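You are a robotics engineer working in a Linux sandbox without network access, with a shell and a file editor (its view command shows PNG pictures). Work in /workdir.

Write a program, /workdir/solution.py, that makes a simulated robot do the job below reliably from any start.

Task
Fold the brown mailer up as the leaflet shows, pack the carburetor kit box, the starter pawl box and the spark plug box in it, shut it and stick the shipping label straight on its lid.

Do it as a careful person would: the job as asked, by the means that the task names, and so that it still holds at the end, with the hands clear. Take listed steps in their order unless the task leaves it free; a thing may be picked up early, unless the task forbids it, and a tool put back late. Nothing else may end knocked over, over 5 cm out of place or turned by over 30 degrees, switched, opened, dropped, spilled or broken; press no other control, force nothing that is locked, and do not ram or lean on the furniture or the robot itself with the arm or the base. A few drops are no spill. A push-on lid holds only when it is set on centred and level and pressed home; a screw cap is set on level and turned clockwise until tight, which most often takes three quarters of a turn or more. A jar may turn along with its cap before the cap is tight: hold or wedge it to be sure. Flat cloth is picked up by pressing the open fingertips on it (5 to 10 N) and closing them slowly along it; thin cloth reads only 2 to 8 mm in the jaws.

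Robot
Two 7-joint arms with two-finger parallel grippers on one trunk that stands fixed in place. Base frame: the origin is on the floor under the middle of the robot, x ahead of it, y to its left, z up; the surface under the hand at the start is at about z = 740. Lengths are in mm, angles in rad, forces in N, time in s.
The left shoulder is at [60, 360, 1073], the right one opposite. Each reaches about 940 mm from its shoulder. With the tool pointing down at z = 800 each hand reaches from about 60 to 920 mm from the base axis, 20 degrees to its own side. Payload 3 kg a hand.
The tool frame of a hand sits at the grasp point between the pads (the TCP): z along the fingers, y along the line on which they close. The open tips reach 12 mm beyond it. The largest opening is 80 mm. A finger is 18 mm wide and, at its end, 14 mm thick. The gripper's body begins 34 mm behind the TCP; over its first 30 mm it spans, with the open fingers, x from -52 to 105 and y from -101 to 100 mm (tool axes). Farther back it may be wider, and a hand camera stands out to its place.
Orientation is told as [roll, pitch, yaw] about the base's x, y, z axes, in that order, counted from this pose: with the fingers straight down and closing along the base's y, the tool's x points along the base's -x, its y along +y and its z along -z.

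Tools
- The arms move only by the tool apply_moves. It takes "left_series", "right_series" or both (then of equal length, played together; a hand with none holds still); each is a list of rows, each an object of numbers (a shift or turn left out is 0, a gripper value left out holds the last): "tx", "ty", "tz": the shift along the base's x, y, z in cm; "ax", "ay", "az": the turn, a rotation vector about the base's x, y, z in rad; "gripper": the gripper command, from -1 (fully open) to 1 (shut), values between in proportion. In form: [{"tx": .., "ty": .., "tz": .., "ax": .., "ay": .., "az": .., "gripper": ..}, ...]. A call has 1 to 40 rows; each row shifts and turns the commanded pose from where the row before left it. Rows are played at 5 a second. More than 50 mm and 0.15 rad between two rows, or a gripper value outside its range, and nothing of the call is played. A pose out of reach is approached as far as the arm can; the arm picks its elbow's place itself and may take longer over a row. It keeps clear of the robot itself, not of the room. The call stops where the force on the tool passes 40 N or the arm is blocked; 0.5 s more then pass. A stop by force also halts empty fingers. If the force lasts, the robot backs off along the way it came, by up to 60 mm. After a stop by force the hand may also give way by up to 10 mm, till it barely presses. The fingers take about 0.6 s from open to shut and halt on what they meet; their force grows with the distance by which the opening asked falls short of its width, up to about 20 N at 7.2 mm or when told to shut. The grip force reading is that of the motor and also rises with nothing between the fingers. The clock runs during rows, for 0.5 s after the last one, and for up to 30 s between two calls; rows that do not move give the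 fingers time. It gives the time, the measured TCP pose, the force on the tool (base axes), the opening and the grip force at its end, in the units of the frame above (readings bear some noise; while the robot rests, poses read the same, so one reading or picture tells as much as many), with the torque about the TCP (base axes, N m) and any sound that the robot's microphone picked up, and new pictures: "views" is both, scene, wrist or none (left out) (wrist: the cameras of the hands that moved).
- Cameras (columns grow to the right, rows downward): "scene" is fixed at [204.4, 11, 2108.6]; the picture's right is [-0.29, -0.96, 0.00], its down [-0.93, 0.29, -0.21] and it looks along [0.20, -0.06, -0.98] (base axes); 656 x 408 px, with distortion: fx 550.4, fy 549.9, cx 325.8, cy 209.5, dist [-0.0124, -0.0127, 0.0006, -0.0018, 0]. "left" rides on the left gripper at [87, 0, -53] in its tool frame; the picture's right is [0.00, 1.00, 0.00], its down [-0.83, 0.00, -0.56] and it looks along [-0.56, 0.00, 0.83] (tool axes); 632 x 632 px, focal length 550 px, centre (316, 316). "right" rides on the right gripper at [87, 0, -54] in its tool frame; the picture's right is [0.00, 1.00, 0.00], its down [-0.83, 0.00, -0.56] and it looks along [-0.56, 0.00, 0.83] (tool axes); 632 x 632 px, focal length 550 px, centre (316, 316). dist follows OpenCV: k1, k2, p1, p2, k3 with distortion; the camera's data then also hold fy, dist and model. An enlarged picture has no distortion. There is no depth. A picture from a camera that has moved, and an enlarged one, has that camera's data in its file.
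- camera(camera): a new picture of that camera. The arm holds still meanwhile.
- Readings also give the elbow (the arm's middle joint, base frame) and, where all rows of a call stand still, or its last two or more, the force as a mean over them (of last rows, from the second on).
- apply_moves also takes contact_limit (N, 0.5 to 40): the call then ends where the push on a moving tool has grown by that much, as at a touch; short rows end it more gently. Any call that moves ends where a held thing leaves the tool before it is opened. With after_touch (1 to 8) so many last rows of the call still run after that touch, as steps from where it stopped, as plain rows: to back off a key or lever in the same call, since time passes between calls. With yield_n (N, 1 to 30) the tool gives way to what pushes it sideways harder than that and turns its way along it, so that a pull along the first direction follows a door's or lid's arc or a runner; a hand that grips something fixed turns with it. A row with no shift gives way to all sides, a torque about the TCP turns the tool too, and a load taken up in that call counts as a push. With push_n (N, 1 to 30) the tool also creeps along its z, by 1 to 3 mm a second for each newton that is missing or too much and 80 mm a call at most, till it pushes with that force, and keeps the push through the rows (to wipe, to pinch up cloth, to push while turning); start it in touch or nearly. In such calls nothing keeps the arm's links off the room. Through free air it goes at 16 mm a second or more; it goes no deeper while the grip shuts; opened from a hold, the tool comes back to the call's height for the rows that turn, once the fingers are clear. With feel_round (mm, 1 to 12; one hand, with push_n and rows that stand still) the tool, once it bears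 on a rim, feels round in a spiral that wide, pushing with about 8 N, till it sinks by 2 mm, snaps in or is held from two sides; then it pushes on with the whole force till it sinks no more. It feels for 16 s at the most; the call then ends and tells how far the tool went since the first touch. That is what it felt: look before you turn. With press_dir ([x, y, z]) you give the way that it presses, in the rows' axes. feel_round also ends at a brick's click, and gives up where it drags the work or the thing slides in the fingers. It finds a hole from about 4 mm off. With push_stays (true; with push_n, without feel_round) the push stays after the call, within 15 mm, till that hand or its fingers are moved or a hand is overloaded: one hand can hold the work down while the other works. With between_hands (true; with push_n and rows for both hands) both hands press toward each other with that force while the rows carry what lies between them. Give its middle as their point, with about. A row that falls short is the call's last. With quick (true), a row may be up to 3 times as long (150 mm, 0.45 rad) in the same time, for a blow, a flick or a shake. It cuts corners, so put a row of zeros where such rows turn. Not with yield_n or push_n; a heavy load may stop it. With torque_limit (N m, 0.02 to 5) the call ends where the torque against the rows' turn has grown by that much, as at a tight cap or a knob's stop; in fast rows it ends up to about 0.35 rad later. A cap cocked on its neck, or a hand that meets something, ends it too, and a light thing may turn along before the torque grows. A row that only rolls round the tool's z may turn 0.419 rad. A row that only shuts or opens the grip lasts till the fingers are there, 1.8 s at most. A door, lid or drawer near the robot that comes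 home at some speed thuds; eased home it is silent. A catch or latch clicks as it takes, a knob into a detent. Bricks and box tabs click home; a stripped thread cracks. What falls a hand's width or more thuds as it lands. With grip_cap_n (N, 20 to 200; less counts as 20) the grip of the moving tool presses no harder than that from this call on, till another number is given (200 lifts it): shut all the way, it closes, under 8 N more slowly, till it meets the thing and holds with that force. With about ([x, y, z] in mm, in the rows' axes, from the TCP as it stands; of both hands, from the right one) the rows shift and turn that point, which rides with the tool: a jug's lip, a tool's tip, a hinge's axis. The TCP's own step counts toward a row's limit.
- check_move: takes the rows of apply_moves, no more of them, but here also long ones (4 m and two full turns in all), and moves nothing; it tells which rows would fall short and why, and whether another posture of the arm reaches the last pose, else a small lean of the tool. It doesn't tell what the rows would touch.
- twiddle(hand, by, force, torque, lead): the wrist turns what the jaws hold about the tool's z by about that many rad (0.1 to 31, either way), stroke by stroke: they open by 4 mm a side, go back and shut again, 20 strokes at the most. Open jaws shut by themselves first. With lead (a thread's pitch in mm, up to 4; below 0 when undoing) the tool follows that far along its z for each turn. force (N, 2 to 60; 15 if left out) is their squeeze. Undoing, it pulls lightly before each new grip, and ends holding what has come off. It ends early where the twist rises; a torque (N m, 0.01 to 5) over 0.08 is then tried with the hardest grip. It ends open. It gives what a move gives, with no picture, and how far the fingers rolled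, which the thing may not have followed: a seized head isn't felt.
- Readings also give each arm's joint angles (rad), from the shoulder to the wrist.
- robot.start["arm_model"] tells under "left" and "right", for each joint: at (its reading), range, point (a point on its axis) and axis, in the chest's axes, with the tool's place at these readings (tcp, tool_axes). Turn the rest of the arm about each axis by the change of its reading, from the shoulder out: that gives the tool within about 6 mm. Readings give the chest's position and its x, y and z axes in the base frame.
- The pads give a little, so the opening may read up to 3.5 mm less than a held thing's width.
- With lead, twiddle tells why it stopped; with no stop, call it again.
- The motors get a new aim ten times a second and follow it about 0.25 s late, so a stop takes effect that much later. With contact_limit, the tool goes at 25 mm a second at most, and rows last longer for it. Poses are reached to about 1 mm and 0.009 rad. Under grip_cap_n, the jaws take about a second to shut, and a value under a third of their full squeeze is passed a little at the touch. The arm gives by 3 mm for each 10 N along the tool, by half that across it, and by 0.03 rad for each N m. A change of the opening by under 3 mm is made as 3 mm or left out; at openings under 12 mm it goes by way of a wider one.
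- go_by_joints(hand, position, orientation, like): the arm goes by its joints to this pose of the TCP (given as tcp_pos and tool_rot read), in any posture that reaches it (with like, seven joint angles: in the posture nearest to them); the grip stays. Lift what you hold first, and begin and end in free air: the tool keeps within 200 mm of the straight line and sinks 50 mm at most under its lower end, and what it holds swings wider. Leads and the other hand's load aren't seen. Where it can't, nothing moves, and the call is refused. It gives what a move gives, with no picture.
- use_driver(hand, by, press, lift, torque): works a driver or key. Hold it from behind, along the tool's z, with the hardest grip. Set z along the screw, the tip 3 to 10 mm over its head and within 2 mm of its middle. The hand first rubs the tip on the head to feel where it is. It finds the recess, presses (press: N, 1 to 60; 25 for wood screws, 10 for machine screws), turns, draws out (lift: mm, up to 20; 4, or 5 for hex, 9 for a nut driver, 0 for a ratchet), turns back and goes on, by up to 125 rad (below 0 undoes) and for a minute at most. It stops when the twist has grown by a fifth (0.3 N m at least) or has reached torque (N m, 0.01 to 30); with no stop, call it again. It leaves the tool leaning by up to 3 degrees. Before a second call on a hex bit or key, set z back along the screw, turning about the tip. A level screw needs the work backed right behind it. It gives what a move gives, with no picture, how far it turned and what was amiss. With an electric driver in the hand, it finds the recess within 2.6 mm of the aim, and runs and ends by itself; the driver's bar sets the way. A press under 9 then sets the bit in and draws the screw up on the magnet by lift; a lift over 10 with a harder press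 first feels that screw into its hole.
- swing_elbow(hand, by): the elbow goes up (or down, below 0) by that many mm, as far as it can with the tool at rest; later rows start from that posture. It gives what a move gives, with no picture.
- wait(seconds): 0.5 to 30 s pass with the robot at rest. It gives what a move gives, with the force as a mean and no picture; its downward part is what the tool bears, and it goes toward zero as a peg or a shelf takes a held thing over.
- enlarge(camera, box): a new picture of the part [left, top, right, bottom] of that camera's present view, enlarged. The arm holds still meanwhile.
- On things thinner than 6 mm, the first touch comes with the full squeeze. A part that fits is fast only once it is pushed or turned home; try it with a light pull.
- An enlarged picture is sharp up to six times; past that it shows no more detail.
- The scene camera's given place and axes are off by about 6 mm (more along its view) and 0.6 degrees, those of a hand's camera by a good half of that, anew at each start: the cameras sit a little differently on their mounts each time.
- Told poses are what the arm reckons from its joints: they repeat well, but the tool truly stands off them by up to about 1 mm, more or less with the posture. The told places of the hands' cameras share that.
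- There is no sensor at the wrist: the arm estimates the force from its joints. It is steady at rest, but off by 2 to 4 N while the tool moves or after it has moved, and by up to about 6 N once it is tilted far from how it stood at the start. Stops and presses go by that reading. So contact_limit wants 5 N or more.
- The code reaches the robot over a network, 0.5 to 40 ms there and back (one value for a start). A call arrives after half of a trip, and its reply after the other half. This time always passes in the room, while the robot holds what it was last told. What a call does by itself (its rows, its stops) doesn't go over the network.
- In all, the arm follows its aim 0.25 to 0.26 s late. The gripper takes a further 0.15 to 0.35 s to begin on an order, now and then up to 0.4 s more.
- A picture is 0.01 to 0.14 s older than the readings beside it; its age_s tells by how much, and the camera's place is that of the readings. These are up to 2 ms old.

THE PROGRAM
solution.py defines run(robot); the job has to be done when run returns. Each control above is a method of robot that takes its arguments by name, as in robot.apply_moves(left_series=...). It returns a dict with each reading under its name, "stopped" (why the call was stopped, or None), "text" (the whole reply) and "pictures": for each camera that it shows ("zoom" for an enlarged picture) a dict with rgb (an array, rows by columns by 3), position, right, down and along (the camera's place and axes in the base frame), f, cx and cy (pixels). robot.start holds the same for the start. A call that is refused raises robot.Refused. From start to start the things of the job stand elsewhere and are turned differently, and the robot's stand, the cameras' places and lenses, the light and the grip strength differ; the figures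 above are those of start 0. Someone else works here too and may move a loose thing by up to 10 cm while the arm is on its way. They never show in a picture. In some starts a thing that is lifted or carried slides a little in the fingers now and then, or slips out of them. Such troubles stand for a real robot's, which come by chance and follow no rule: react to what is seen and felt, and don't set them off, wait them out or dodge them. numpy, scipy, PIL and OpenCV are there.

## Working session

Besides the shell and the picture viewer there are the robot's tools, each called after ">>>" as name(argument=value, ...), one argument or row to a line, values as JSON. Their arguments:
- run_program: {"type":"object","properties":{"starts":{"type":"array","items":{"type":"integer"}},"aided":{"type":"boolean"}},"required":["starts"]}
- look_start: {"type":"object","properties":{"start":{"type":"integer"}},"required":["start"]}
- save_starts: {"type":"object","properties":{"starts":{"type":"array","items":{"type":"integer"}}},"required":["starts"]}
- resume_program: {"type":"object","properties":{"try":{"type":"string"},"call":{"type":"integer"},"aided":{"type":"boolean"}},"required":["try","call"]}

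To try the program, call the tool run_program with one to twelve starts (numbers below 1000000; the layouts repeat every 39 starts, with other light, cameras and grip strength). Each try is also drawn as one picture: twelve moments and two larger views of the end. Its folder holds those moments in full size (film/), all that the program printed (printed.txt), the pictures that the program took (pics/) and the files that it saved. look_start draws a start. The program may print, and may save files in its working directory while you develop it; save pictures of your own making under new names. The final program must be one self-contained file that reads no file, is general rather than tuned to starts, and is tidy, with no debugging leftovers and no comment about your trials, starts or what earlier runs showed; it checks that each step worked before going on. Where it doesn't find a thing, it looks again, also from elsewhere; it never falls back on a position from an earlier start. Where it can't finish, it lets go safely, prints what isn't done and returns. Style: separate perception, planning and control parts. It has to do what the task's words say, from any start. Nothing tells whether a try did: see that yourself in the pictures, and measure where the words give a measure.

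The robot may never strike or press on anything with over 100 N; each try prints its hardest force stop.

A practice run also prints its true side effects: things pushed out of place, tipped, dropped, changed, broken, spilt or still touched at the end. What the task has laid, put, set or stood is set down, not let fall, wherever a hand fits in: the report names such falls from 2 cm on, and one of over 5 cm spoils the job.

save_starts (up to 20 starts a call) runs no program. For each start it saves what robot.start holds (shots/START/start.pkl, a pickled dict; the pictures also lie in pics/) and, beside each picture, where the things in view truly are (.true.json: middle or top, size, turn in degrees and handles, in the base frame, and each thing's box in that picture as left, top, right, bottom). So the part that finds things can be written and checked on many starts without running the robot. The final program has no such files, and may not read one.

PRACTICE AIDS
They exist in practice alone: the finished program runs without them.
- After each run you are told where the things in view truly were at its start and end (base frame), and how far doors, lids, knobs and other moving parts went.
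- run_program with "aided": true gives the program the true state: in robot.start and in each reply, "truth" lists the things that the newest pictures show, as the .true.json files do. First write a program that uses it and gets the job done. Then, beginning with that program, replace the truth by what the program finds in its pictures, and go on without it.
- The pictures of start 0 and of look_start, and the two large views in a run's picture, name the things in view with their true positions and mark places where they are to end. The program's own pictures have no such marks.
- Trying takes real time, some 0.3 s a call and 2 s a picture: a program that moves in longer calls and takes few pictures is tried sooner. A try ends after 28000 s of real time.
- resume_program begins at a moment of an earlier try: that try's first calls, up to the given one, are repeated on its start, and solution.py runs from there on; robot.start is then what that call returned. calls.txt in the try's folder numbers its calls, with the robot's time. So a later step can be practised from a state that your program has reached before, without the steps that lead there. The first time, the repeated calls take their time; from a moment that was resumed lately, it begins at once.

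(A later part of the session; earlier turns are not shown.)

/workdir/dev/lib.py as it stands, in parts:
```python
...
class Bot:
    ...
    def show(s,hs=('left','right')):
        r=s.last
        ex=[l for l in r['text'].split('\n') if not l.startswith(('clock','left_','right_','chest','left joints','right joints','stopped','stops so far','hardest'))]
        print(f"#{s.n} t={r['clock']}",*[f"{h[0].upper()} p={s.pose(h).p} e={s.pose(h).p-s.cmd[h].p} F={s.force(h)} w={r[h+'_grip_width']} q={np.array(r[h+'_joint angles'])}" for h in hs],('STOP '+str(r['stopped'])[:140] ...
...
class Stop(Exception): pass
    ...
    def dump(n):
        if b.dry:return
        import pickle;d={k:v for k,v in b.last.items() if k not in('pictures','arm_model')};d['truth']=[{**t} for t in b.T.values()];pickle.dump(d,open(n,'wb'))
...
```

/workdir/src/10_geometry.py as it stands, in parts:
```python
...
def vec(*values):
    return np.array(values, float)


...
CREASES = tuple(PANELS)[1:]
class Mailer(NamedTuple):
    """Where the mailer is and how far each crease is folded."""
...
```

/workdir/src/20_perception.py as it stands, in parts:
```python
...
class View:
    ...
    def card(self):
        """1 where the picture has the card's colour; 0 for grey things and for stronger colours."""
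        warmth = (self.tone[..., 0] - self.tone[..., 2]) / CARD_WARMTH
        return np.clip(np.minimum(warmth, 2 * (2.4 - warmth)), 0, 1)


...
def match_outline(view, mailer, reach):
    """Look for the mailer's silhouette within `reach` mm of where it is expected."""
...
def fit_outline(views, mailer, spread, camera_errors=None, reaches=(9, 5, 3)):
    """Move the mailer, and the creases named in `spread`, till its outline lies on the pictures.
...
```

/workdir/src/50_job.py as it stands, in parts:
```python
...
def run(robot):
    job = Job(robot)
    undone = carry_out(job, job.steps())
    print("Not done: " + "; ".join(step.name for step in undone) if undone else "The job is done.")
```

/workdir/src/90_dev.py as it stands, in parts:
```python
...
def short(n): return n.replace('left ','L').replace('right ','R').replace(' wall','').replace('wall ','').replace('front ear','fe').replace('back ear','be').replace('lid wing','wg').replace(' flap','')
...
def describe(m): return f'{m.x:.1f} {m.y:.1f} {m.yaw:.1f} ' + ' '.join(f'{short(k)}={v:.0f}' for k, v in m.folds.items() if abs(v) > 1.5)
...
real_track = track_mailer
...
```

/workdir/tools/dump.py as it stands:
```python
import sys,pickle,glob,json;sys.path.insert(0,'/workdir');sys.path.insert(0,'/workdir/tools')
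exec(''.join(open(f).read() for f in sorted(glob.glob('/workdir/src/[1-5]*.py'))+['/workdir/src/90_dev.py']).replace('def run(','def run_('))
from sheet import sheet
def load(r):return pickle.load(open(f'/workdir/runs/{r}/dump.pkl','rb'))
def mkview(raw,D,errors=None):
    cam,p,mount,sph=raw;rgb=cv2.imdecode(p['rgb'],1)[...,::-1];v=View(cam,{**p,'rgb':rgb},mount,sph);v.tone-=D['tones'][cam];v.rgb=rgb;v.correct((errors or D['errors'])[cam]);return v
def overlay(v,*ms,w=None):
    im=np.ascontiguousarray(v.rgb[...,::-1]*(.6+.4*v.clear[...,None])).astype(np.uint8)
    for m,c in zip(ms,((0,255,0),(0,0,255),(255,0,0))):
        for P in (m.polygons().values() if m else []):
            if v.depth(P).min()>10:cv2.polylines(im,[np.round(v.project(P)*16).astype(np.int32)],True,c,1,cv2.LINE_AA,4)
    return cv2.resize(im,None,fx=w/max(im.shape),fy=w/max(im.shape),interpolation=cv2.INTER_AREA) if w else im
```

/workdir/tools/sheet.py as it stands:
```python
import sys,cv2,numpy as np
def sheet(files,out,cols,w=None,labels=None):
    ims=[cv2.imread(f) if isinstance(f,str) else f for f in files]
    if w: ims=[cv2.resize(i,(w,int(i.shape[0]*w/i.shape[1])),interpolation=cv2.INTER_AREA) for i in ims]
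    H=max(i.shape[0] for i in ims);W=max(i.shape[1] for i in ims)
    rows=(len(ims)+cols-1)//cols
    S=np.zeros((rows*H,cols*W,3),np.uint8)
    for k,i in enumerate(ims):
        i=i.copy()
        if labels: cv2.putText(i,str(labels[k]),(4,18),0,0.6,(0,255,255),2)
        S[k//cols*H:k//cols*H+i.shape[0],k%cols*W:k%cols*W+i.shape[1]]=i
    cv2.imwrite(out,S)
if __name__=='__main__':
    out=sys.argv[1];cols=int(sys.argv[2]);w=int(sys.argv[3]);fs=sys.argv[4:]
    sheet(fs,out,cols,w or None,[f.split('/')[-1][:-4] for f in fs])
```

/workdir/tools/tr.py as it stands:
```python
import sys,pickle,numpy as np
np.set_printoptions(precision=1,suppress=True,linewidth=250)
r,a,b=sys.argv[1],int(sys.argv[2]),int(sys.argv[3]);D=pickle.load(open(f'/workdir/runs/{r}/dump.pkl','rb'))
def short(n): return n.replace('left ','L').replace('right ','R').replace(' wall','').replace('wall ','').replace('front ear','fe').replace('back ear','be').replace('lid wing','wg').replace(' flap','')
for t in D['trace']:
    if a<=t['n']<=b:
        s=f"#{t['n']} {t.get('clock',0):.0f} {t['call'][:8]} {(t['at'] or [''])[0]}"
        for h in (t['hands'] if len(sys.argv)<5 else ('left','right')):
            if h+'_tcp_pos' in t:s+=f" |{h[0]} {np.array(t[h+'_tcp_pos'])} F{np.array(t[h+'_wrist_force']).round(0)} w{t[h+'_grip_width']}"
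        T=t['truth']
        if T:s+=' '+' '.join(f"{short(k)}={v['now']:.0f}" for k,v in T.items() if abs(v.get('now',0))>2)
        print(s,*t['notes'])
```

```bash
cd /workdir; cat > dev/trk.py <<'E'
"""python3 dev/trk.py run[,run] [look|confirm] [steps] [-v]: real tracker against truth"""
import sys;sys.path.insert(0,'/workdir/tools')
from dump import *
import multiprocessing as mp,time
cv2.setNumThreads(1)
A=[a for a in sys.argv[1:] if a[0]!='-']
runs=sorted(r.split('/')[-1] for a in A[0].split(',') for r in glob.glob(f'/workdir/runs/{a}*'))
kind=A[1] if len(A)>1 else 'all';steps=set(map(int,A[2].split(','))) if len(A)>2 else None
def one(r):
    D=load(r);out=[]
    for i,L in enumerate(D['looks']):
        if not L['true'] or kind not in('all',L['by']) or steps and L['step'] not in steps:continue
        views=[mkview(v,D,L['errors']) for v in L['views']];true=Mailer(*L['true']);exp=Mailer(*L['expected']);t=time.time()
        s=real_track(views,exp,L['worked']);t=time.time()-t
        if s is None:out.append((L['step'],L['by'],r,i,None,{},t));continue
        out.append((L['step'],L['by'],r,i,vec(*s[:3])-true[:3],{short(k):(round(s.folds[k]-true.folds[k]),round(true.folds[k])) for k in CREASES if k in L['listed']},t))
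    return out
if __name__=='__main__':
    R=sorted((x for o in mp.Pool(2).map(one,runs,1) for x in o),key=lambda x:x[:4])
    for key,G in itertools.groupby(R,lambda x:x[:2]):
        G=list(G);E=np.array([g[4] for g in G if g[4] is not None]).reshape(-1,3);K={}
        for g in G:
            for k,(d,t) in g[5].items():K.setdefault(k,[]).append(d)
        print(*key,len(G),'lost',len(G)-len(E),'mean',E.mean(0) if len(E) else '','max',abs(E).max(0) if len(E) else '',' '.join(f'{k}:{min(v)}..{max(v)}' for k,v in K.items() if max(map(abs,v))>2),f'{max(g[6] for g in G):.1f}s')
        for g in G:
            bad={k:v for k,v in g[5].items() if abs(v[0])>(6 if k in('back','lid','front') else 14)}
            if '-v' in sys.argv or g[4] is None or abs(g[4]).max()>2.5 or bad:print('     ',g[2],g[3],g[4],bad)
E
time OMP_NUM_THREADS=1 python3 dev/trk.py 070
```

```text
1 look 43 lost 4 mean [0.3 0.  0. ] max [2.  1.4 0.6]  0.1s
      070_start19 1 None {}
      070_start25 1 None {}
      070_start25 3 None {}
      070_start34 1 None {}
1 look_again 2 lost 1 mean [-0.2  0.8  0.2] max [0.2 0.8 0.2]  0.1s
      070_start34 3 None {}
2 confirm 11 lost 0 mean [ 0.1 -0.   0.1] max [1.1 1.7 0.4]  0.1s
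2 look 11 lost 0 mean [ 0.2  0.1 -0. ] max [1.1 1.9 0.3] Rfe:4..8 Lfe:4..8 0.1s
3 confirm 13 lost 0 mean [0.2 0.4 0. ] max [1.4 1.3 0.3] front:-1..14 Lfe:-1..6 0.1s
      070_start32 9 [0.2 0.7 0.2] {'front': (14, 72)}
3 look 23 lost 0 mean [ 0.1  0.1 -0. ] max [2.5 2.  0.4] back:-3..1 lid:-2..3 tuck:-3..0 0.1s
      070_start20 6 [-2.5 -2.   0.3] {}
3 look_again 2 lost 0 mean [-6.3  0.5  0.1] max [12.4  0.6  0.2] Rfe:0..3 0.1s
      070_start32 8 [-12.4   0.4   0.2] {}
4 look 6 lost 0 mean [-0.3 -0.3  0.1] max [1.6 1.4 0.5]  0.1s
4 look_again 4 lost 3 mean [ 1.5 -0.1 -0.1] max [1.5 0.1 0.1]  0.1s
      070_start19 9 None {}
      070_start25 11 None {}
      070_start7 9 None {}
5 confirm 10 lost 0 mean [-1.2 -0.2 -0.1] max [3.  1.3 0.5]  0.1s
      070_start14 10 [-3.  -0.1 -0.5] {}
5 look 10 lost 0 mean [-0.2 -0.1  0.1] max [1.4 1.  0.5] Rbe:-7..2 0.1s
6 confirm 6 lost 0 mean [-0.2 -0.1  0.1] max [3.  1.9 0.5] Rbe:0..3 0.1s
      070_start20 12 [-3.  -1.9  0.4] {}
6 look 6 lost 0 mean [-0.5  0.2  0.2] max [4.  1.1 1.3] front:-1..3 back:-3..0 Rfe:-5..1 0.1s
      070_start20 13 [-4.  -1.1  1.3] {}
7 confirm 6 lost 0 mean [ 0.  -0.7  0.1] max [0.9 1.4 0.5]  0.1s
7 look 6 lost 0 mean [-0.3 -0.5 -0. ] max [1.4 1.2 0.3] Lbe:-3..1 0.1s
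8 confirm 6 lost 0 mean [-0.5 -0.3 -0.1] max [1.3 1.1 0.4]  0.1s
8 look 6 lost 0 mean [-1.  -0.5 -0.1] max [2.7 1.1 0.4] back:-3..-1 Lfe:-6..1 0.1s
      070_start20 17 [-2.7 -1.  -0.2] {}
9 confirm 9 lost 0 mean [-0.9 -0.4 -0.1] max [2.4 1.4 0.4] front:0..3 back:-2..17 0.1s
      070_start2 24 [0.5 0.3 0.4] {'back': (16, 77)}
      070_start23 25 [-0.9 -1.4 -0.2] {'back': (15, 76)}
      070_start23 27 [-0.7 -0.7 -0.1] {'back': (17, 72)}
9 look 21 lost 0 mean [-0.2 -0.3  0. ] max [2.5 1.4 0.6] back:-2..17 Rbe:-3..3 Ltop:-47..7 Linner:-56..7 Lbe:-4..3 Louter:-18..1 0.1s
      070_start2 25 [0.3 0.  0.1] {'back': (16, 76)}
      070_start2 26 [ 0.2 -1.1  0. ] {'Louter': (-18, 51), 'Ltop': (-47, 45), 'Linner': (-53, 52)}
      070_start20 20 [-2.5  0.3  0.3] {}
      070_start23 28 [ 0.3 -0.4 -0.6] {'back': (17, 72)}
      070_start23 29 [ 0.9  0.2 -0.1] {'Ltop': (-44, 45), 'Linner': (-56, 58)}
9 look_again 2 lost 2 mean  max   0.1s
      070_start2 23 None {}
      070_start23 24 None {}
10 confirm 5 lost 0 mean [-0.9 -0.2  0.2] max [1.8 1.  0.6]  0.1s
10 look 8 lost 0 mean [-0.6  0.1  0.1] max [1.7 1.  0.7] Rtop:-6..0 Rinner:-6..0 Rbe:-6..-5 0.1s
10 look_again 1 lost 0 mean [ 0.  -0.   0.2] max [0.  0.  0.2] Router:-49..-49 Rtop:-52..-52 Rinner:-44..-44 0.1s
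      070_start24 24 [ 0.  -0.   0.2] {'Router': (-49, 50), 'Rtop': (-52, 53), 'Rinner': (-44, 45)}
11 confirm 6 lost 0 mean [-0.5  0.7 -0.3] max [1.3 2.3 0.6] back:-3..0 lid:0..4 Rbe:-4..0 Rinner:-4..0 Louter:3..4 0.1s
11 look 6 lost 1 mean [-0.9  1.4 -0. ] max [1.6 2.5 0.4] lid:0..4 Rbe:-7..0 front:-4..-1 back:-3..0 Louter:3..4 0.1s
      070_start27 26 None {}
12 confirm 3 lost 0 mean [ 0.1  1.  -0.2] max [1.5 1.9 0.3] Rinner:-4..0 0.1s
12 look 3 lost 0 mean [-0.3  1.  -0.1] max [1.4 1.9 0.2] Rinner:-4..0 0.1s
13 confirm 3 lost 0 mean [-0.2  1.  -0. ] max [1.3 1.8 0.2]  0.1s
13 look 3 lost 0 mean [-0.6  1.3  0.1] max [1.5 1.9 0.1] front:-3..0 0.1s
14 confirm 3 lost 0 mean [-0.8  0.6  0. ] max [2.  2.7 0.2]  0.1s
      070_start27 33 [ 0.5  2.7 -0.2] {}
14 look 3 lost 0 mean [-0.8  1.2 -0.1] max [1.8 2.1 0.3] Lwg:3..3 0.1s
15 confirm 3 lost 0 mean [-0.4  0.3 -0.2] max [1.5 1.  0.4]  0.1s
15 look 3 lost 0 mean [-0.3  1.2  0.1] max [1.2 1.7 0.2] tuck:-3..-3 0.1s
16 confirm 6 lost 0 mean [-0.8  0.6  0. ] max [2.3 0.9 0.3]  0.1s
16 look 3 lost 0 mean [-0.2  0.3 -0.4] max [1.4 0.7 0.6] lid:-1..3 tuck:-4..-1 0.1s
17 confirm 3 lost 0 mean [-0.4  1.1  0. ] max [1.3 2.1 0.1] Lwg:-14..0 0.1s
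17 look 1 lost 1 mean  max   0.1s
      070_start14 42 None {}
17 look_again 3 lost 2 mean [-0.8  0.3 -0. ] max [0.8 0.3 0. ] tuck:-5..-5 0.1s
      070_start20 40 None {}
      070_start27 40 None {}
real	0m14.556s
user	0m26.992s
sys	0m0.615s
```

```bash
cd /workdir; cat tools/sheet.py; cat > dev/show.py <<'E'
"""python3 dev/show.py run:look ... -> v/show.png (green true, red tracked); -c card image; -n no overlay"""
import sys;sys.path.insert(0,'/workdir/tools')
from dump import *
rows=[];C={}
for a in sys.argv[1:]:
    if a[0]=='-':continue
    r,i=a.split(':');D=C.get(r) or C.setdefault(r,load(r));L=D['looks'][int(i)];views=[mkview(v,D,L['errors']) for v in L['views']][-3:]
    s=real_track(views,Mailer(*L['expected']),L['worked']);t=L['true'] and Mailer(*L['true'])
    print(a,L['step'],L['by'],'\n exp ',describe(Mailer(*L['expected'])),'\n true',t and describe(t),'\n seen',s and describe(s))
    row=np.zeros((560,560*3,3),np.uint8)
    for k,v in enumerate(views):
        if '-c' in sys.argv:v.rgb=np.repeat(v.card[...,None]*255,3,2)
        im=overlay(v,*(() if '-n' in sys.argv else (t,s)),w=560);row[:im.shape[0],560*k:560*k+im.shape[1]]=im
    rows.append(row)
cv2.imwrite('/workdir/v/show.png',np.concatenate(rows))
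E
python3 dev/show.py 070_start20:13 070_start27:26 070_start14:42
```

```text
import sys,cv2,numpy as np
def sheet(files,out,cols,w=None,labels=None):
    ims=[cv2.imread(f) if isinstance(f,str) else f for f in files]
    if w: ims=[cv2.resize(i,(w,int(i.shape[0]*w/i.shape[1])),interpolation=cv2.INTER_AREA) for i in ims]
    H=max(i.shape[0] for i in ims);W=max(i.shape[1] for i in ims)
    rows=(len(ims)+cols-1)//cols
    S=np.zeros((rows*H,cols*W,3),np.uint8)
    for k,i in enumerate(ims):
        i=i.copy()
        if labels: cv2.putText(i,str(labels[k]),(4,18),0,0.6,(0,255,255),2)
        S[k//cols*H:k//cols*H+i.shape[0],k%cols*W:k%cols*W+i.shape[1]]=i
    cv2.imwrite(out,S)
if __name__=='__main__':
    out=sys.argv[1];cols=int(sys.argv[2]);w=int(sys.argv[3]);fs=sys.argv[4:]
    sheet(fs,out,cols,w or None,[f.split('/')[-1][:-4] for f in fs])
070_start20:13 6 look 
 exp  522.0 209.5 -90.7 front=83 back=68 lid=-22 Rfe=88 Rbe=88 Lfe=-6 
 true 523.3 211.5 -90.0 front=84 back=68 lid=-22 Rfe=89 Rbe=88 Lfe=-6 
 seen 519.4 210.4 -88.7 front=87 back=65 lid=-24 Rfe=86 Rbe=88 Lfe=-6
070_start27:26 11 look 
 exp  403.0 -40.0 -90.0 front=88 back=85 lid=-22 Rfe=88 Rbe=90 Router=90 Rtop=86 Rinner=90 Lfe=90 Lbe=90 Louter=90 Ltop=81 Linner=98 
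 true 391.0 -22.0 -90.0 front=88 back=85 lid=-22 Rfe=88 Rbe=90 Router=90 Rtop=86 Rinner=90 Lfe=90 Lbe=90 Louter=90 Ltop=81 Linner=98 
 seen None
070_start14:42 17 look 
 exp  439.3 -40.5 -89.5 front=90 back=90 lid=90 tuck=90 Rfe=90 Rbe=90 Router=90 Rtop=86 Rinner=93 Rwg=87 Lfe=90 Lbe=90 Louter=90 Ltop=79 Linner=100 Lwg=87 
 true 411.0 -10.1 -75.0 front=90 back=90 lid=79 tuck=90 Rfe=90 Rbe=90 Router=90 Rtop=86 Rinner=93 Rwg=-30 Lfe=90 Lbe=90 Louter=90 Ltop=79 Linner=100 Lwg=89 
 seen None
```

View /workdir/v/show.png

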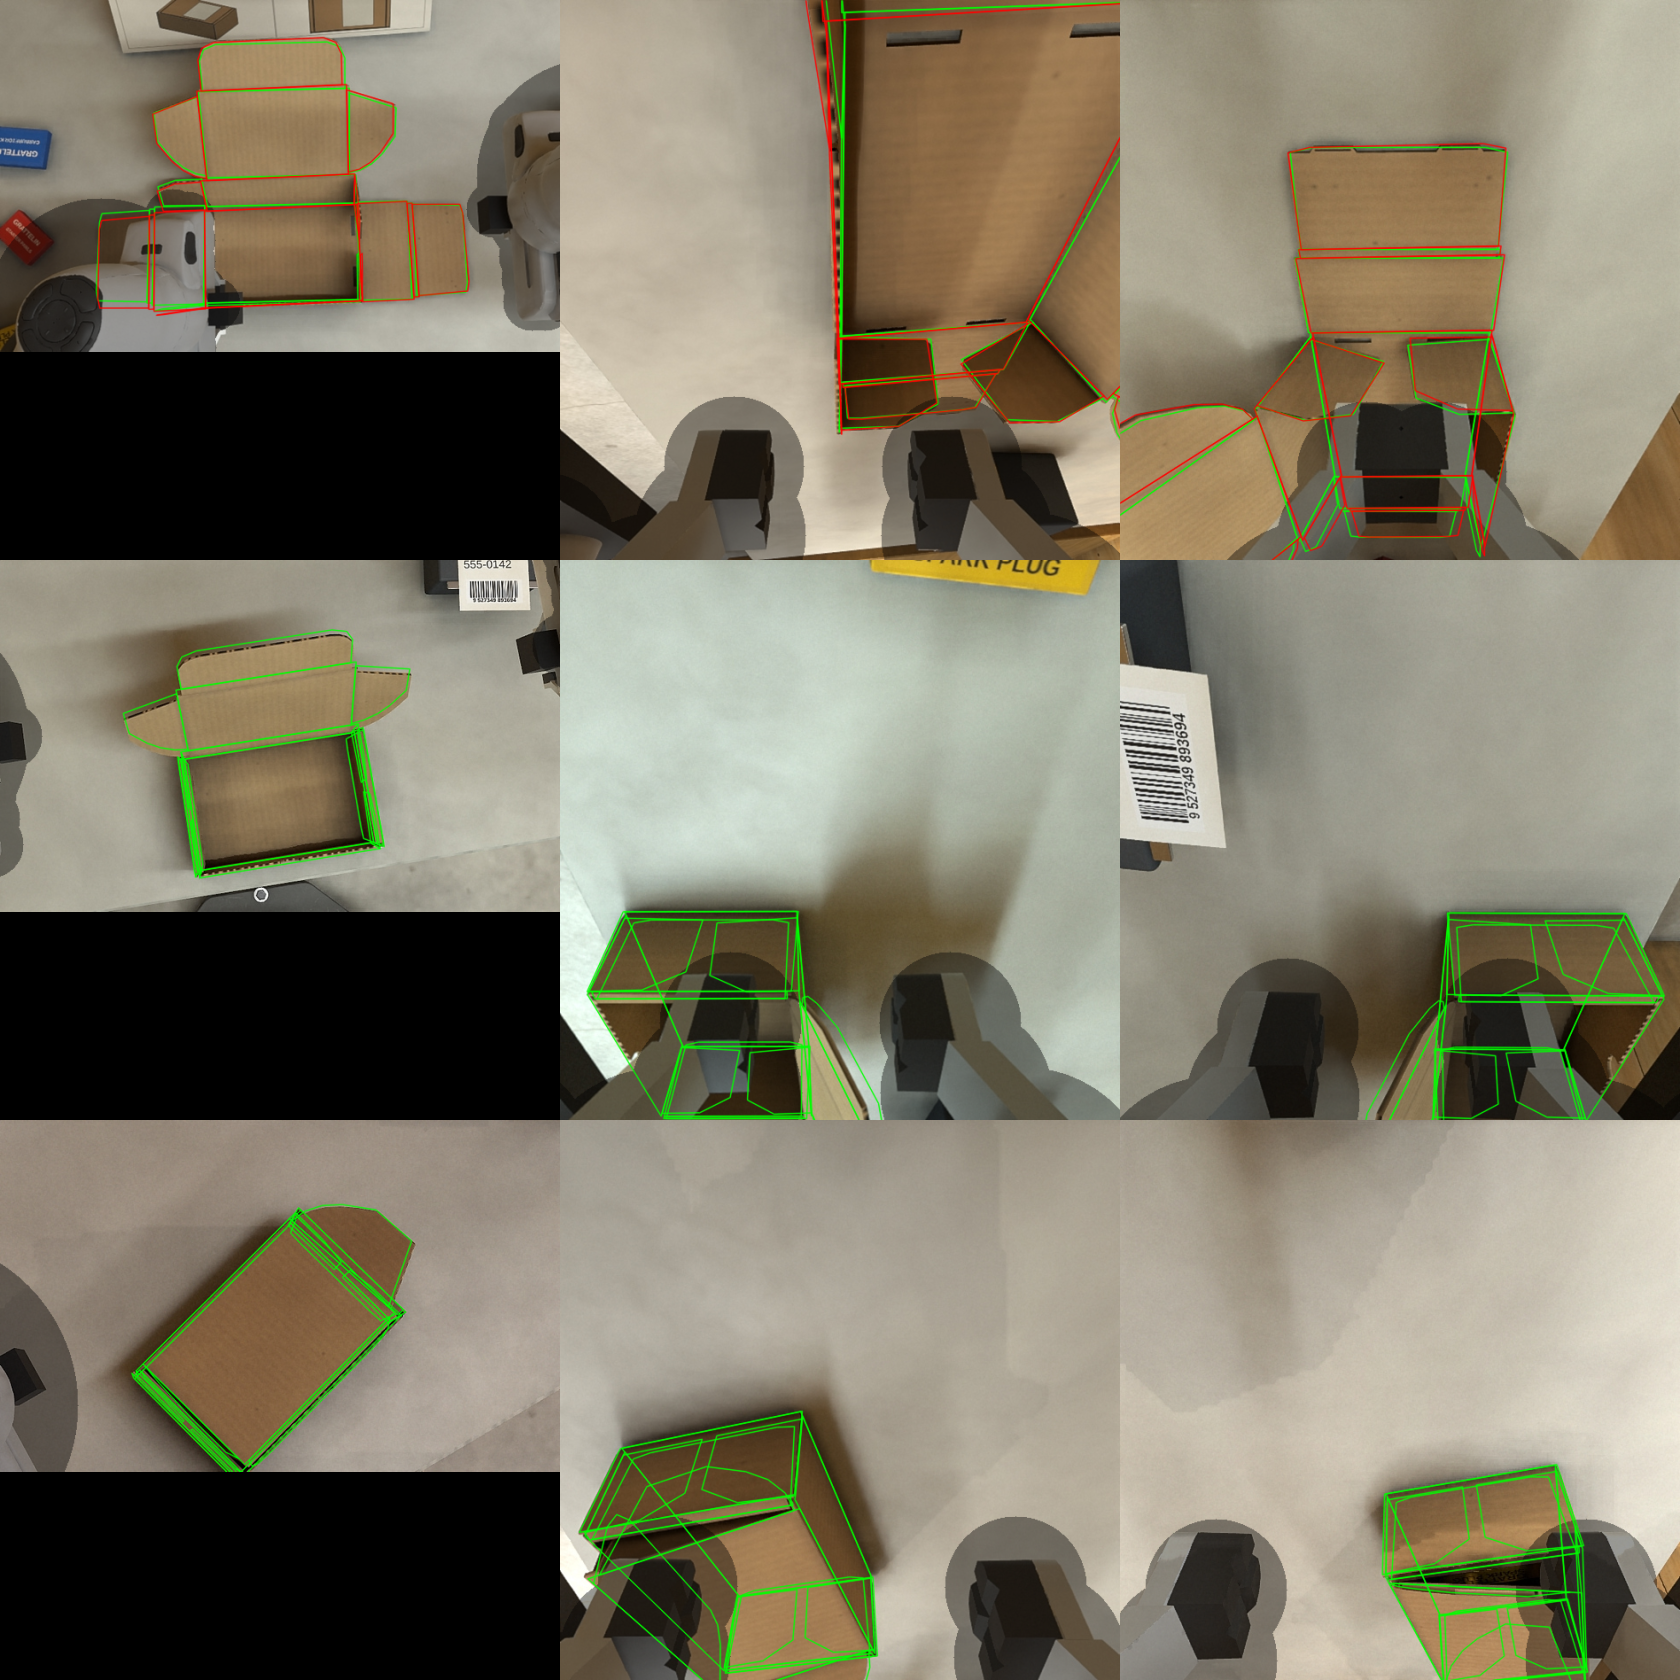

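```bash
cd /workdir; grep -A4 -- "--- 11" runs/070_start{27,14,20}/log.txt | cut -c1-150; python3 tools/tr.py 070_start27 276 290 | cut -c1-130; cat > /tmp/t1.py <<'E'
import sys;sys.path.insert(0,'/workdir/tools')
from dump import *
for r in ('070_start20','070_start14','070_start27','070_start23'):
    D=load(r);print(r,{k:v.round(2) for k,v in D['errors'].items()})
    for i,L in enumerate(D['looks']):
        if L['by']!='look' or i%2:continue
        views=[mkview(v,D,L['errors']) for v in L['views']];true=Mailer(*L['true']);s=''
        for vs in ([views[0]],views[1:],views):
            m,f=fit_outline(vs,true,{});s+=f' {vec(*m[:3])-true[:3]} {f:.2f}'
        print('  ',i,L['step'],vec(*true[:3]),s,[match_outline(v,true,3).expected for v in views])
E
python3 /tmp/t1.py
```

```text
runs/070_start27/log.txt:#274 460s --- 11 pack the carburetor kit box
runs/070_start27/log.txt-#291 487s true 391.0 -22.0 -90.0 front=88 back=85 lid=-22 Rfe=88 Rbe=90 Router=90 Rtop=86 Rinner=90 Lfe=90 Lbe=90 Louter=90 L
runs/070_start27/log.txt-#312 514s true 390.7 -22.5 -90.0 front=89 back=90 lid=-27 Rfe=88 Rbe=90 Router=90 Rtop=86 Rinner=90 Lfe=90 Lbe=90 Louter=90 L
runs/070_start27/log.txt-#312 514s --- 12 pack the starter pawl box
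runs/070_start27/log.txt-#337 546s true 390.7 -21.5 -90.0 front=89 back=90 lid=-27 Rfe=90 Rbe=90 Router=90 Rtop=86 Rinner=94 Lfe=90 Lbe=90 Louter=90 L
--
runs/070_start14/log.txt:#321 524s --- 11 pack the carburetor kit box
runs/070_start14/log.txt-#336 540s true 436.0 -40.0 -90.4 front=88 back=85 lid=-26 Rfe=90 Rbe=90 Router=90 Rtop=86 Rinner=93 Lfe=90 Lbe=90 Louter=90 L
runs/070_start14/log.txt-#357 565s true 435.7 -40.5 -90.5 front=89 back=89 lid=-26 Rfe=90 Rbe=90 Router=90 Rtop=86 Rinner=93 Lfe=90 Lbe=90 Louter=90 L
runs/070_start14/log.txt-#357 565s --- 12 pack the starter pawl box
runs/070_start14/log.txt-#377 589s true 435.7 -40.0 -90.5 front=89 back=89 lid=-26 Rfe=90 Rbe=90 Router=90 Rtop=86 Rinner=93 Lfe=90 Lbe=90 Louter=90 L
--
runs/070_start20/log.txt:#336 560s --- 11 pack the carburetor kit box
runs/070_start20/log.txt-#350 577s true 438.2 98.5 -90.6 front=88 back=89 lid=-25 Rfe=90 Rbe=90 Router=90 Rtop=83 Rinner=96 Lfe=90 Lbe=90 Louter=90 Lt
runs/070_start20/log.txt-#368 606s ['set_down:1572'] STOP stopped in row 19 (left hand): the force on the tool changed by as much as was asked; the co
runs/070_start20/log.txt-#372 609s true 438.3 98.0 -90.6 front=89 back=89 lid=-25 Rfe=90 Rbe=90 Router=90 Rtop=83 Rinner=96 Lfe=90 Lbe=90 Louter=90 Lt
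runs/070_start20/log.txt-#372 609s --- 12 pack the starter pawl box
#276 463 go_by_jo pinch:1539 |r [ 366.2 -114.8  885.4] F[-1.  2.  0.] w40.6 Rtop=86 Rfe=90 Router=90 Rinner=94 Rbe=90 front=89 lid
#277 464 go_by_jo pinch:1539 |r [329.2 -69.9 871.8] F[-1.  1.  1.] w40.6 Rtop=86 Rfe=90 front=89 Rinner=94 Router=90 Rbe=90 lid=-2
#278 0 enlarge confirm:1491 Rtop=86 Rfe=90 front=89 Rinner=94 Router=90 Rbe=90 lid=-26 back=89
#279 0 camera confirm:1491 Rtop=86 Rfe=90 front=89 Rinner=94 Router=90 Rbe=90 lid=-26 back=89
#280 0 camera confirm:1491 Rtop=86 Rfe=90 front=89 Rinner=94 Router=90 Rbe=90 lid=-26 back=89
#281 466 apply_mo pinch:1541 |r [336.1 -69.2 787.7] F[-1.  1.  2.] w36.5 Rfe=90 front=89 Rinner=94 Rtop=86 Router=90 Rbe=90 back=8
#282 469 apply_mo pinch:1542 |r [336.2 -69.2 787.7] F[-1.  1.  2.] w2.9 Rfe=90 Rinner=94 Rtop=86 front=89 Router=90 Rbe=90 back=89
#283 470 apply_mo shift:1559 |r [ 337.  -109.6  787.5] F[-1. -0.  2.] w2.9 Rfe=90 Rinner=94 Rtop=86 front=89 Router=90 Rbe=90 back
#284 474 apply_mo unpinch:1548 |r [ 329.3 -108.8  881.5] F[-0.  1.  0.] w29.8 Rtop=86 Rfe=90 front=89 Rinner=94 Router=90 Rbe=90 l
#285 478 go_by_jo stand_by:1521 |r [ 437.1 -234.2  912.1] F[0. 2. 2.] w29.8 Rtop=86 Rbe=90 Router=90 Rinner=94 Rfe=90 lid=-26 back
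#286 479 go_by_jo stand_by:1521 |r [ 466.9 -269.   921.5] F[-1.  1.  0.] w29.8 Rtop=86 Rbe=90 Router=90 Rinner=94 Rfe=90 lid=-26
#287 486 go_by_jo stand_by:1521 |r [ 477.  -279.2  924.8] F[-2.  1.  2.] w29.8 Rtop=86 Rbe=90 Ltop=81 Router=90 Rinner=94 Lbe=90 L
#288 487 go_by_jo stand_by:1521 |r [ 487.4 -291.5  927.5] F[-1.  0. -0.] w29.8 Ltop=81 Rtop=86 Lbe=90 Rbe=90 Louter=90 Router=90 L
#289 0 enlarge look:1471 Ltop=81 Rtop=86 Lbe=90 Rbe=90 Louter=90 Router=90 Linner=98
#290 0 camera look:1471 Ltop=81 Rtop=86 Lbe=90 Rbe=90 Louter=90 Router=90 Linner=98
070_start20 {'scene': array([ 2.4,  0.4, -2.8,  0.2, -0.1,  0.3]), 'left': array([ 3. , -0.7, -0.5, -0. , -0. , -0.2]), 'right': array([-0.9,  0.3, -3. ,  0.1, -0.2, -0.1])}
   0 1 [ 434.   145.  -105.2]  [-1.1 -1.4  0.1] 0.82 [-1.  -1.1  0.1] 0.90 [-1.  -1.2  0.1] 0.89 [92, 59, 72]
   6 3 [404.4 180.  -93.4]  [-0.6 -1.9  0.3] 0.93 [-2.6 -1.6  0.2] 0.51 [-0.8 -2.   0.4] 0.68 [55, 105, 23]
   20 9 [530.1 208.7 -91.1]  [ 3.9 -3.8  2.3] 0.35 [-3.7 -0.6  1. ] 0.50 [-1.6 -1.1  0.1] 0.53 [163, 62, 26]
   24 10 [530.  211.3 -89.5]  [-1.3 -0.7 -0.3] 0.67 [-0.2 -0.3 -0. ] 0.58 [-0.8 -0.7 -0.2] 0.65 [261, 99, 114]
   26 11 [438.2  98.5 -90.6]  [ 0.8 -0.3 -0.4] 0.54 [ 0.3  0.4 -0.2] 0.67 [ 0.5 -0.1 -0.2] 0.64 [203, 63, 109]
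   28 11 [438.3  98.  -90.6]  [ 0.2 -0.6  0. ] 0.70 [-0.8  1.   0.1] 0.71 [-0.3  1.1  0.1] 0.73 [24, 91, 110]
   30 12 [438.3  98.5 -90.6]  [ 0.1 -1.1  0. ] 0.80 [-1.2 -0.3  0. ] 0.87 [-0.5 -0.2 -0.3] 0.86 [26, 86, 109]
   32 13 [438.3  98.  -90.6]  [ 0.2 -0.8  0. ] 0.43 [-0.7  0.8 -0.2] 0.84 [-0.5  0.7 -0.2] 0.84 [15, 92, 109]
   34 14 [439.   98.3 -90.6]  [-0.2 -0.4 -0.1] 0.55 [-0.8 -0.   0.1] 0.55 [-0.6 -0.2 -0. ] 0.58 [279, 93, 130]
   36 15 [439.   98.3 -90.6]  [-0.2  0.2 -0. ] 0.59 [-0.5  0.2  0.4] 0.56 [-0.5  0.2  0.1] 0.60 [267, 110, 103]
070_start14 {'scene': array([ 1.3, -1.7,  0.8, -0.3,  0.2, -0.3]), 'left': array([-1.4,  0.3,  5.3,  0. ,  0.2,  0. ]), 'right': array([-3.8,  0. ,  0.1, -0.2, -0.4, -0.2])}
   0 1 [474.3 -77.9 -84.3]  [-0.7  0.3  0.1] 0.96 [-0.7  0.5  0.1] 0.97 [-0.7  0.4  0.1] 0.96 [95, 64, 58]
   2 1 [365.  -16.  -88.9]  [-0.1  0.3  0.1] 0.73 [-0.3  0.4  0.1] 0.98 [-0.2  0.3  0.1] 0.87 [96, 65, 58]
   8 3 [353.3 -11.7 -90. ]  [-0.8  0.1 -0.2] 0.83 [ 0.4 -0.9 -0.5] 0.44 [-0.7 -0.  -0.2] 0.63 [105, 86, 21]
   22 9 [456.   49.  -91.8]  [-0.5  1.3 -0.1] 0.39 [-0.2  0.6  0.2] 0.35 [-0.3  0.7  0. ] 0.36 [126, 52, 25]
   26 10 [453.   50.  -91.1]  [-0.1  0.2 -0.5] 0.54 [-0.3  2.1 -0.5] 0.59 [-0.2  1.2 -0.4] 0.54 [283, 74, 110]
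   28 11 [436.  -40.  -90.4]  [-1.   0.5  0.1] 0.41 [-0.7  1.8 -0.3] 0.48 [-1.   1.1  0.1] 0.45 [257, 47, 115]
   30 11 [435.7 -40.5 -90.5]  [-0.2 -0.9 -0.1] 0.57 [-1.4  2.2  0.4] 0.50 [-0.6  2.4  0. ] 0.55 [22, 75, 123]
   32 12 [435.7 -40.  -90.5]  [-0.1 -0.6 -0.1] 0.60 [-1.7 -0.6  0.4] 0.75 [-0.6 -0.6 -0.3] 0.76 [24, 82, 123]
   34 13 [435.7 -40.  -90.5]  [-0.2 -1.2 -0.2] 0.57 [-2.1  1.8 -0.4] 0.60 [-0.9  1.7 -0.3] 0.69 [21, 59, 124]
   36 14 [438. -41. -90.]  [-1.2  0.6 -0.6] 0.69 [-1.3  2.2 -0.2] 0.52 [-1.2  1.3 -0.5] 0.64 [266, 76, 126]
   38 15 [439.  -41.3 -90. ]  [-0.4  0.4 -0. ] 0.69 [-0.7  1.8  0.1] 0.45 [-0.4  0.9  0. ] 0.59 [262, 78, 102]
   42 17 [411.  -10.1 -75. ]  [-0.   1.8 -0.6] 0.41 [-1.6 -0.1  0.4] 0.69 [-1.5  0.8  0.4] 0.54 [208, 119, 114]
070_start27 {'scene': array([ 3.6, -2.6, -2. , -0.7,  0. , -0.4]), 'left': array([ 1.6,  4.3, -3.1, -0.1, -0.1,  0.3]), 'right': array([ 0. ,  1.3,  2. ,  0.2, -0.1,  0.1])}
   0 1 [516.8  25.  -78.6]  [ 0.5 -0.5 -0.2] 0.96 [ 0.6 -0.4 -0.3] 0.96 [ 0.5 -0.4 -0.3] 0.96 [78, 61, 69]
   2 1 [415.    0.3 -88.4]  [ 1.  -0.  -0.3] 0.83 [ 0.6 -0.7 -0.3] 0.96 [ 0.8 -0.4 -0.3] 0.92 [91, 69, 57]
   8 3 [401.7  -0.3 -90.5]  [ 1.  -0.  -0.1] 0.92 [-0.8 -3.3 -0. ] 0.45 [ 1.  -0.1 -0.1] 0.63 [68, 93, 21]
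   20 9 [404.   -2.3 -91.1]  [ 1.2  0.8 -0.2] 0.54 [-0.3  0.1 -0.2] 0.28 [ 0.9  0.7 -0.4] 0.43 [117, 61, 24]
   24 10 [403.   -1.  -90.6]  [-3.6  0.5 -0.3] 0.57 [ 1.6  1.  -0.8] 0.36 [ 1.9  0.7 -0.8] 0.44 [164, 128, 119]
   26 11 [391. -22. -90.]  [ 2.4  0.6 -0.1] 0.47 [ 1.4  1.  -0.6] 0.39 [ 2.   0.7 -0.2] 0.43 [187, 118, 115]
   28 11 [390.7 -22.5 -90. ]  [0.3 0.3 0.1] 0.68 [-2.8  0.3  1.8] 0.39 [ 0.4  1.4 -0. ] 0.51 [31, 77, 104]
   30 12 [390.7 -21.5 -90. ]  [ 0.2 -0.6  0.1] 0.66 [ 0.4 -0.5  0.2] 0.68 [ 0.4 -0.5  0.1] 0.67 [38, 88, 108]
   32 13 [390.7 -22.  -90. ]  [ 0.2 -0.1  0.1] 0.66 [0.1 0.9 0.2] 0.56 [0.2 0.5 0.1] 0.59 [32, 68, 106]
   34 14 [393. -22. -90.]  [ 0.3  1.  -0.6] 0.67 [ 0.3  1.6 -0.1] 0.36 [ 0.1  1.3 -0.5] 0.50 [184, 132, 114]
   36 15 [393.  -22.3 -90. ]  [ 1.3  1.  -0.4] 0.66 [0.5 1.1 0.4] 0.39 [ 1.1  1.1 -0.2] 0.48 [176, 132, 127]
070_start23 {'scene': array([ 2.9, -1.4, -0.7, -0.1, -0.3,  0.1]), 'left': array([-2.4,  3.2,  3.3,  0.2,  0.2,  0.2]), 'right': array([-2.4,  2. ,  3.5, -0. ,  0.2,  0.4])}
   0 1 [ 490.4  164.5 -128.8]  [ 0.5 -0.2 -0.1] 0.85 [ 0.3  0.5 -0.1] 0.98 [ 0.6  0.  -0.1] 0.93 [88, 56, 65]
   2 1 [405.   16.8 -94. ]  [-0.2  0.7 -0.1] 0.89 [-0.1  0.3 -0.1] 0.83 [-0.2  0.6 -0.1] 0.86 [102, 55, 67]
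   10 3 [398.3   1.  -92.9]  [ 0.2  1.1 -0.1] 0.94 [ 1.5  0.5 -0.2] 0.82 [ 0.3  0.8 -0. ] 0.88 [132, 113, 40]
   12 4 [396.    2.  -92.9]  [ 0.3  0.4 -0.5] 0.65 [-0.3  0.3 -0.4] 0.58 [-0.1  0.3 -0.4] 0.60 [196, 78, 89]
   14 5 [395.    1.6 -93.3]  [ 1.2  1.  -0.2] 0.75 [0.4 1.3 0. ] 0.70 [ 0.5  1.1 -0. ] 0.69 [176, 139, 121]
   16 6 [396.3   2.5 -92.3]  [ 0.2  2.3 -0.3] 0.57 [-0.2  2.1 -0.4] 0.53 [ 0.   2.2 -0.4] 0.55 [146, 78, 110]
   18 7 [396.    2.5 -92.2]  [ 0.5  0.7 -0.4] 0.61 [-0.1  1.3 -0.3] 0.61 [ 0.1  0.9 -0.3] 0.61 [184, 90, 148]
   20 8 [396.7   2.  -92.9]  [1.  0.4 0.1] 0.57 [-0.6 -2.4 -0.3] 0.82 [-0.1 -0.1 -0.2] 0.64 [171, 102, 119]
   22 9 [398.    0.4 -94. ]  [1.3 0.7 0.3] 0.52 [-0.2 -0.4  0. ] 0.86 [0.1 0.2 0. ] 0.60 [161, 46, 35]
   26 9 [424.   -0.3 -90.6]  [ 0.4  0.4 -0.4] 0.40 [-1.8  0.8  0.3] 0.38 [ 0.4  0.5 -0.4] 0.38 [245, 125, 112]
   28 9 [424.3  -1.  -91.1]  [ 1.2  0.2 -0.3] 0.50 [-1.  -4.6 -0.1] 0.80 [ 0.7  0.2 -0.5] 0.47 [206, 23, 35]
```

```bash
cd /workdir; python3 - <<'E'
import pickle,glob,numpy as np
D=pickle.load(open('runs/070_start27/dump.pkl','rb'))
for t in D['trace']:
    if 272<=t['n']<=292 and 'brown mailer' in t['truth']: print(t['n'],t['call'],t['at'][:1],t['truth']['brown mailer']['centre'],t['truth']['brown mailer']['yaw'],t.get('clock'))
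print('jumps')
for r in sorted(glob.glob('runs/070_start*')):
    D=pickle.load(open(r+'/dump.pkl','rb'));last={}
    for t in D['trace']:
        for k,v in t['truth'].items():
            if 'centre' in v and ('box' in k or k in('brown mailer','shipping label') or 'feeder' in k):
                c=np.array(v['centre'][:2])
                if k in last and np.linalg.norm(c-last[k][0])>8 and not any(x in ' '.join(t['at']) for x in('stroke','shift','set_down','set_on','pack:','pick_box','raise_lid','back_off')): print(r[5:],t['n'],last[k][1],t['call'],t['at'][:2],k,last[k][0],c,v.get('yaw'))
                last[k]=(c,t['n'])
E
python3 dev/show.py 070_start27:24 070_start14:28 070_start23:20 -c -n
```

```text
272 enlarge ['look:1471'] [403.0, -1.0, 741.0] -91.0 None
273 camera ['look:1471'] [403.0, -1.0, 741.0] -91.0 None
274 camera ['look:1471'] [403.0, -1.0, 741.0] -91.0 None
275 apply_moves ['pinch:1539'] [403.0, -1.0, 741.0] -91.0 461.2
276 go_by_joints ['pinch:1539'] [403.0, -1.0, 741.0] -91.0 462.8
277 go_by_joints ['pinch:1539'] [403.0, -1.0, 741.0] -91.0 463.9
278 enlarge ['confirm:1491'] [403.0, -1.0, 741.0] -91.0 None
279 camera ['confirm:1491'] [403.0, -1.0, 741.0] -91.0 None
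280 camera ['confirm:1491'] [403.0, -1.0, 741.0] -91.0 None
281 apply_moves ['pinch:1541'] [403.0, -1.0, 741.0] -91.0 466.0
282 apply_moves ['pinch:1542'] [403.0, -1.0, 746.0] -91.0 469.0
283 apply_moves ['shift:1559'] [403.0, -41.0, 746.0] -91.0 470.5
284 apply_moves ['unpinch:1548'] [401.0, -41.0, 741.0] -91.0 474.2
285 go_by_joints ['stand_by:1521'] [401.0, -41.0, 741.0] -91.0 477.9
286 go_by_joints ['stand_by:1521'] [401.0, -41.0, 741.0] -91.0 478.8
287 go_by_joints ['stand_by:1521'] [391.0, -22.0, 741.0] -90.0 486.0
288 go_by_joints ['stand_by:1521'] [391.0, -22.0, 741.0] -90.0 486.9
289 enlarge ['look:1471'] [391.0, -22.0, 741.0] -90.0 None
290 camera ['look:1471'] [391.0, -22.0, 741.0] -90.0 None
291 camera ['look:1471'] [391.0, -22.0, 741.0] -90.0 None
292 apply_moves ['go_round:1526'] [391.0, -22.0, 741.0] -90.0 488.2
jumps
070_start14 480 479 apply_moves ['shut_lid:1994'] brown mailer [439. -41.] [421. -13.] -73.0
070_start14 480 479 apply_moves ['shut_lid:1994'] carburetor kit box [443.   0.] [408.  27.] -163.0
070_start14 480 479 apply_moves ['shut_lid:1994'] starter pawl box [444. -87.] [436. -58.] 17.0
070_start14 480 479 apply_moves ['shut_lid:1994'] spark plug box [445. -45.] [425. -17.] 17.0
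070_start14 481 480 apply_moves ['shut_lid:1998'] brown mailer [421. -13.] [411. -10.] -75.0
070_start14 481 480 apply_moves ['shut_lid:1998'] carburetor kit box [408.  27.] [398.  32.] -165.0
070_start14 481 480 apply_moves ['shut_lid:1998'] starter pawl box [436. -58.] [425. -56.] 15.0
070_start14 481 480 apply_moves ['shut_lid:1998'] spark plug box [425. -17.] [415. -14.] 16.0
070_start14 506 505 apply_moves ['hold_rim:1967', 'shut_lid:1989'] brown mailer [411. -10.] [437. -25.] -78.0
070_start14 506 505 apply_moves ['hold_rim:1967', 'shut_lid:1989'] carburetor kit box [398.  32.] [425.  18.] -168.0
070_start14 506 505 apply_moves ['hold_rim:1967', 'shut_lid:1989'] spark plug box [415. -14.] [439. -28.] 13.0
070_start2 308 307 apply_moves ['roll_side:1913'] brown mailer [448. -43.] [457. -46.] -90.0
070_start2 309 308 apply_moves ['roll_side:1916'] brown mailer [457. -46.] [461. -72.] -88.0
070_start2 310 309 apply_moves ['roll_side:1917'] brown mailer [461. -72.] [452. -91.] -92.0
070_start20 497 496 apply_moves ['shut_lid:1994'] brown mailer [440.  98.] [401.  87.] -111.0
070_start20 497 496 apply_moves ['shut_lid:1994'] carburetor kit box [445. 140.] [419. 124.] -21.0
070_start20 497 496 apply_moves ['shut_lid:1994'] starter pawl box [445.  53.] [388.  42.] 159.0
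070_start20 497 496 apply_moves ['shut_lid:1994'] spark plug box [442.  95.] [401.  82.] 159.0
070_start20 527 526 apply_moves ['shut_lid:1992'] brown mailer [432.  75.] [421.  72.] -102.0
070_start20 527 526 apply_moves ['shut_lid:1992'] carburetor kit box [438. 118.] [431. 114.] -11.0
070_start20 527 526 apply_moves ['shut_lid:1992'] starter pawl box [430.  28.] [414.  25.] 168.0
070_start20 527 526 apply_moves ['shut_lid:1992'] spark plug box [433.  71.] [421.  68.] 168.0
070_start23 361 360 apply_moves ['roll_side:1917'] brown mailer [428.  -5.] [429. -14.] -90.0
070_start25 133 132 apply_moves ['fold_back_wall:1827'] brown mailer [471.   3.] [483.   2.] -91.0
070_start25 164 163 apply_moves ['fold_back_wall:1827'] brown mailer [451.  10.] [436.   9.] -82.0
070_start27 441 440 apply_moves ['shut_lid:1994'] brown mailer [393. -22.] [355. -10.] -70.0
070_start27 441 440 apply_moves ['shut_lid:1994'] carburetor kit box [397.  20.] [342.  32.] -160.0
070_start27 441 440 apply_moves ['shut_lid:1994'] starter pawl box [394. -68.] [371. -52.] 20.0
070_start27 441 440 apply_moves ['shut_lid:1994'] spark plug box [396. -26.] [358. -12.] 20.0
070_start27 471 470 apply_moves ['shut_lid:1992'] brown mailer [386.   0.] [365.  -8.] -99.0
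070_start27 471 470 apply_moves ['shut_lid:1992'] carburetor kit box [386.  43.] [373.  35.] 172.0
070_start27 471 470 apply_moves ['shut_lid:1992'] starter pawl box [388. -47.] [356. -54.] -11.0
070_start27 471 470 apply_moves ['shut_lid:1992'] spark plug box [388.  -4.] [366. -12.] -10.0
070_start27 473 472 apply_moves ['shut_lid:1994'] brown mailer [364.  -8.] [349. -13.] -108.0
070_start27 473 472 apply_moves ['shut_lid:1994'] carburetor kit box [373.  34.] [363.  27.] 163.0
070_start27 473 472 apply_moves ['shut_lid:1994'] starter pawl box [354. -54.] [331. -58.] -20.0
070_start27 473 472 apply_moves ['shut_lid:1994'] spark plug box [364. -12.] [348. -17.] -19.0
070_start34 129 128 apply_moves ['fold_back_wall:1827'] brown mailer [473.   6.] [483.   6.] -92.0
070_start34 160 159 apply_moves ['fold_back_wall:1827'] brown mailer [454.  24.] [439.  21.] -83.0
070_start7 169 168 apply_moves ['fold_back_wall:1827'] brown mailer [458.  46.] [432.  46.] -88.0
070_start27:24 10 look 
 exp  405.3 -1.0 -90.5 front=88 back=85 lid=-22 Rfe=88 Rbe=85 Router=90 Rtop=90 Rinner=90 Lfe=90 Lbe=90 Louter=90 Ltop=81 Linner=98 
 true 403.0 -1.0 -90.6 front=88 back=85 lid=-22 Rfe=88 Rbe=90 Router=90 Rtop=86 Rinner=90 Lfe=90 Lbe=90 Louter=90 Ltop=81 Linner=98 
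 seen 403.6 -0.1 -91.0 front=90 back=89 lid=-26 Rfe=88 Rbe=84 Router=90 Rtop=86 Rinner=90 Lfe=89 Lbe=90 Louter=90 Ltop=81 Linner=98
070_start14:28 11 look 
 exp  440.0 -40.0 -90.0 front=88 back=85 lid=-22 Rfe=90 Rbe=90 Router=90 Rtop=86 Rinner=93 Lfe=90 Lbe=90 Louter=90 Ltop=80 Linner=100 
 true 436.0 -40.0 -90.4 front=88 back=85 lid=-26 Rfe=90 Rbe=90 Router=90 Rtop=86 Rinner=93 Lfe=90 Lbe=90 Louter=90 Ltop=80 Linner=100 
 seen 434.8 -38.4 -90.6 front=90 back=87 lid=-23 Rfe=89 Rbe=89 Router=89 Rtop=86 Rinner=93 Lfe=90 Lbe=90 Louter=90 Ltop=79 Linner=100
070_start23:20 8 look 
 exp  396.0 2.5 -92.2 front=84 back=68 lid=-22 Rfe=90 Rbe=87 Lfe=88 Lbe=88 
 true 396.7 2.0 -92.9 front=85 back=70 lid=-22 Rfe=90 Rbe=87 Lfe=90 Lbe=88 
 seen 396.0 2.0 -93.3 front=86 back=68 lid=-24 Rfe=90 Rbe=87 Lfe=87 Lbe=88
```

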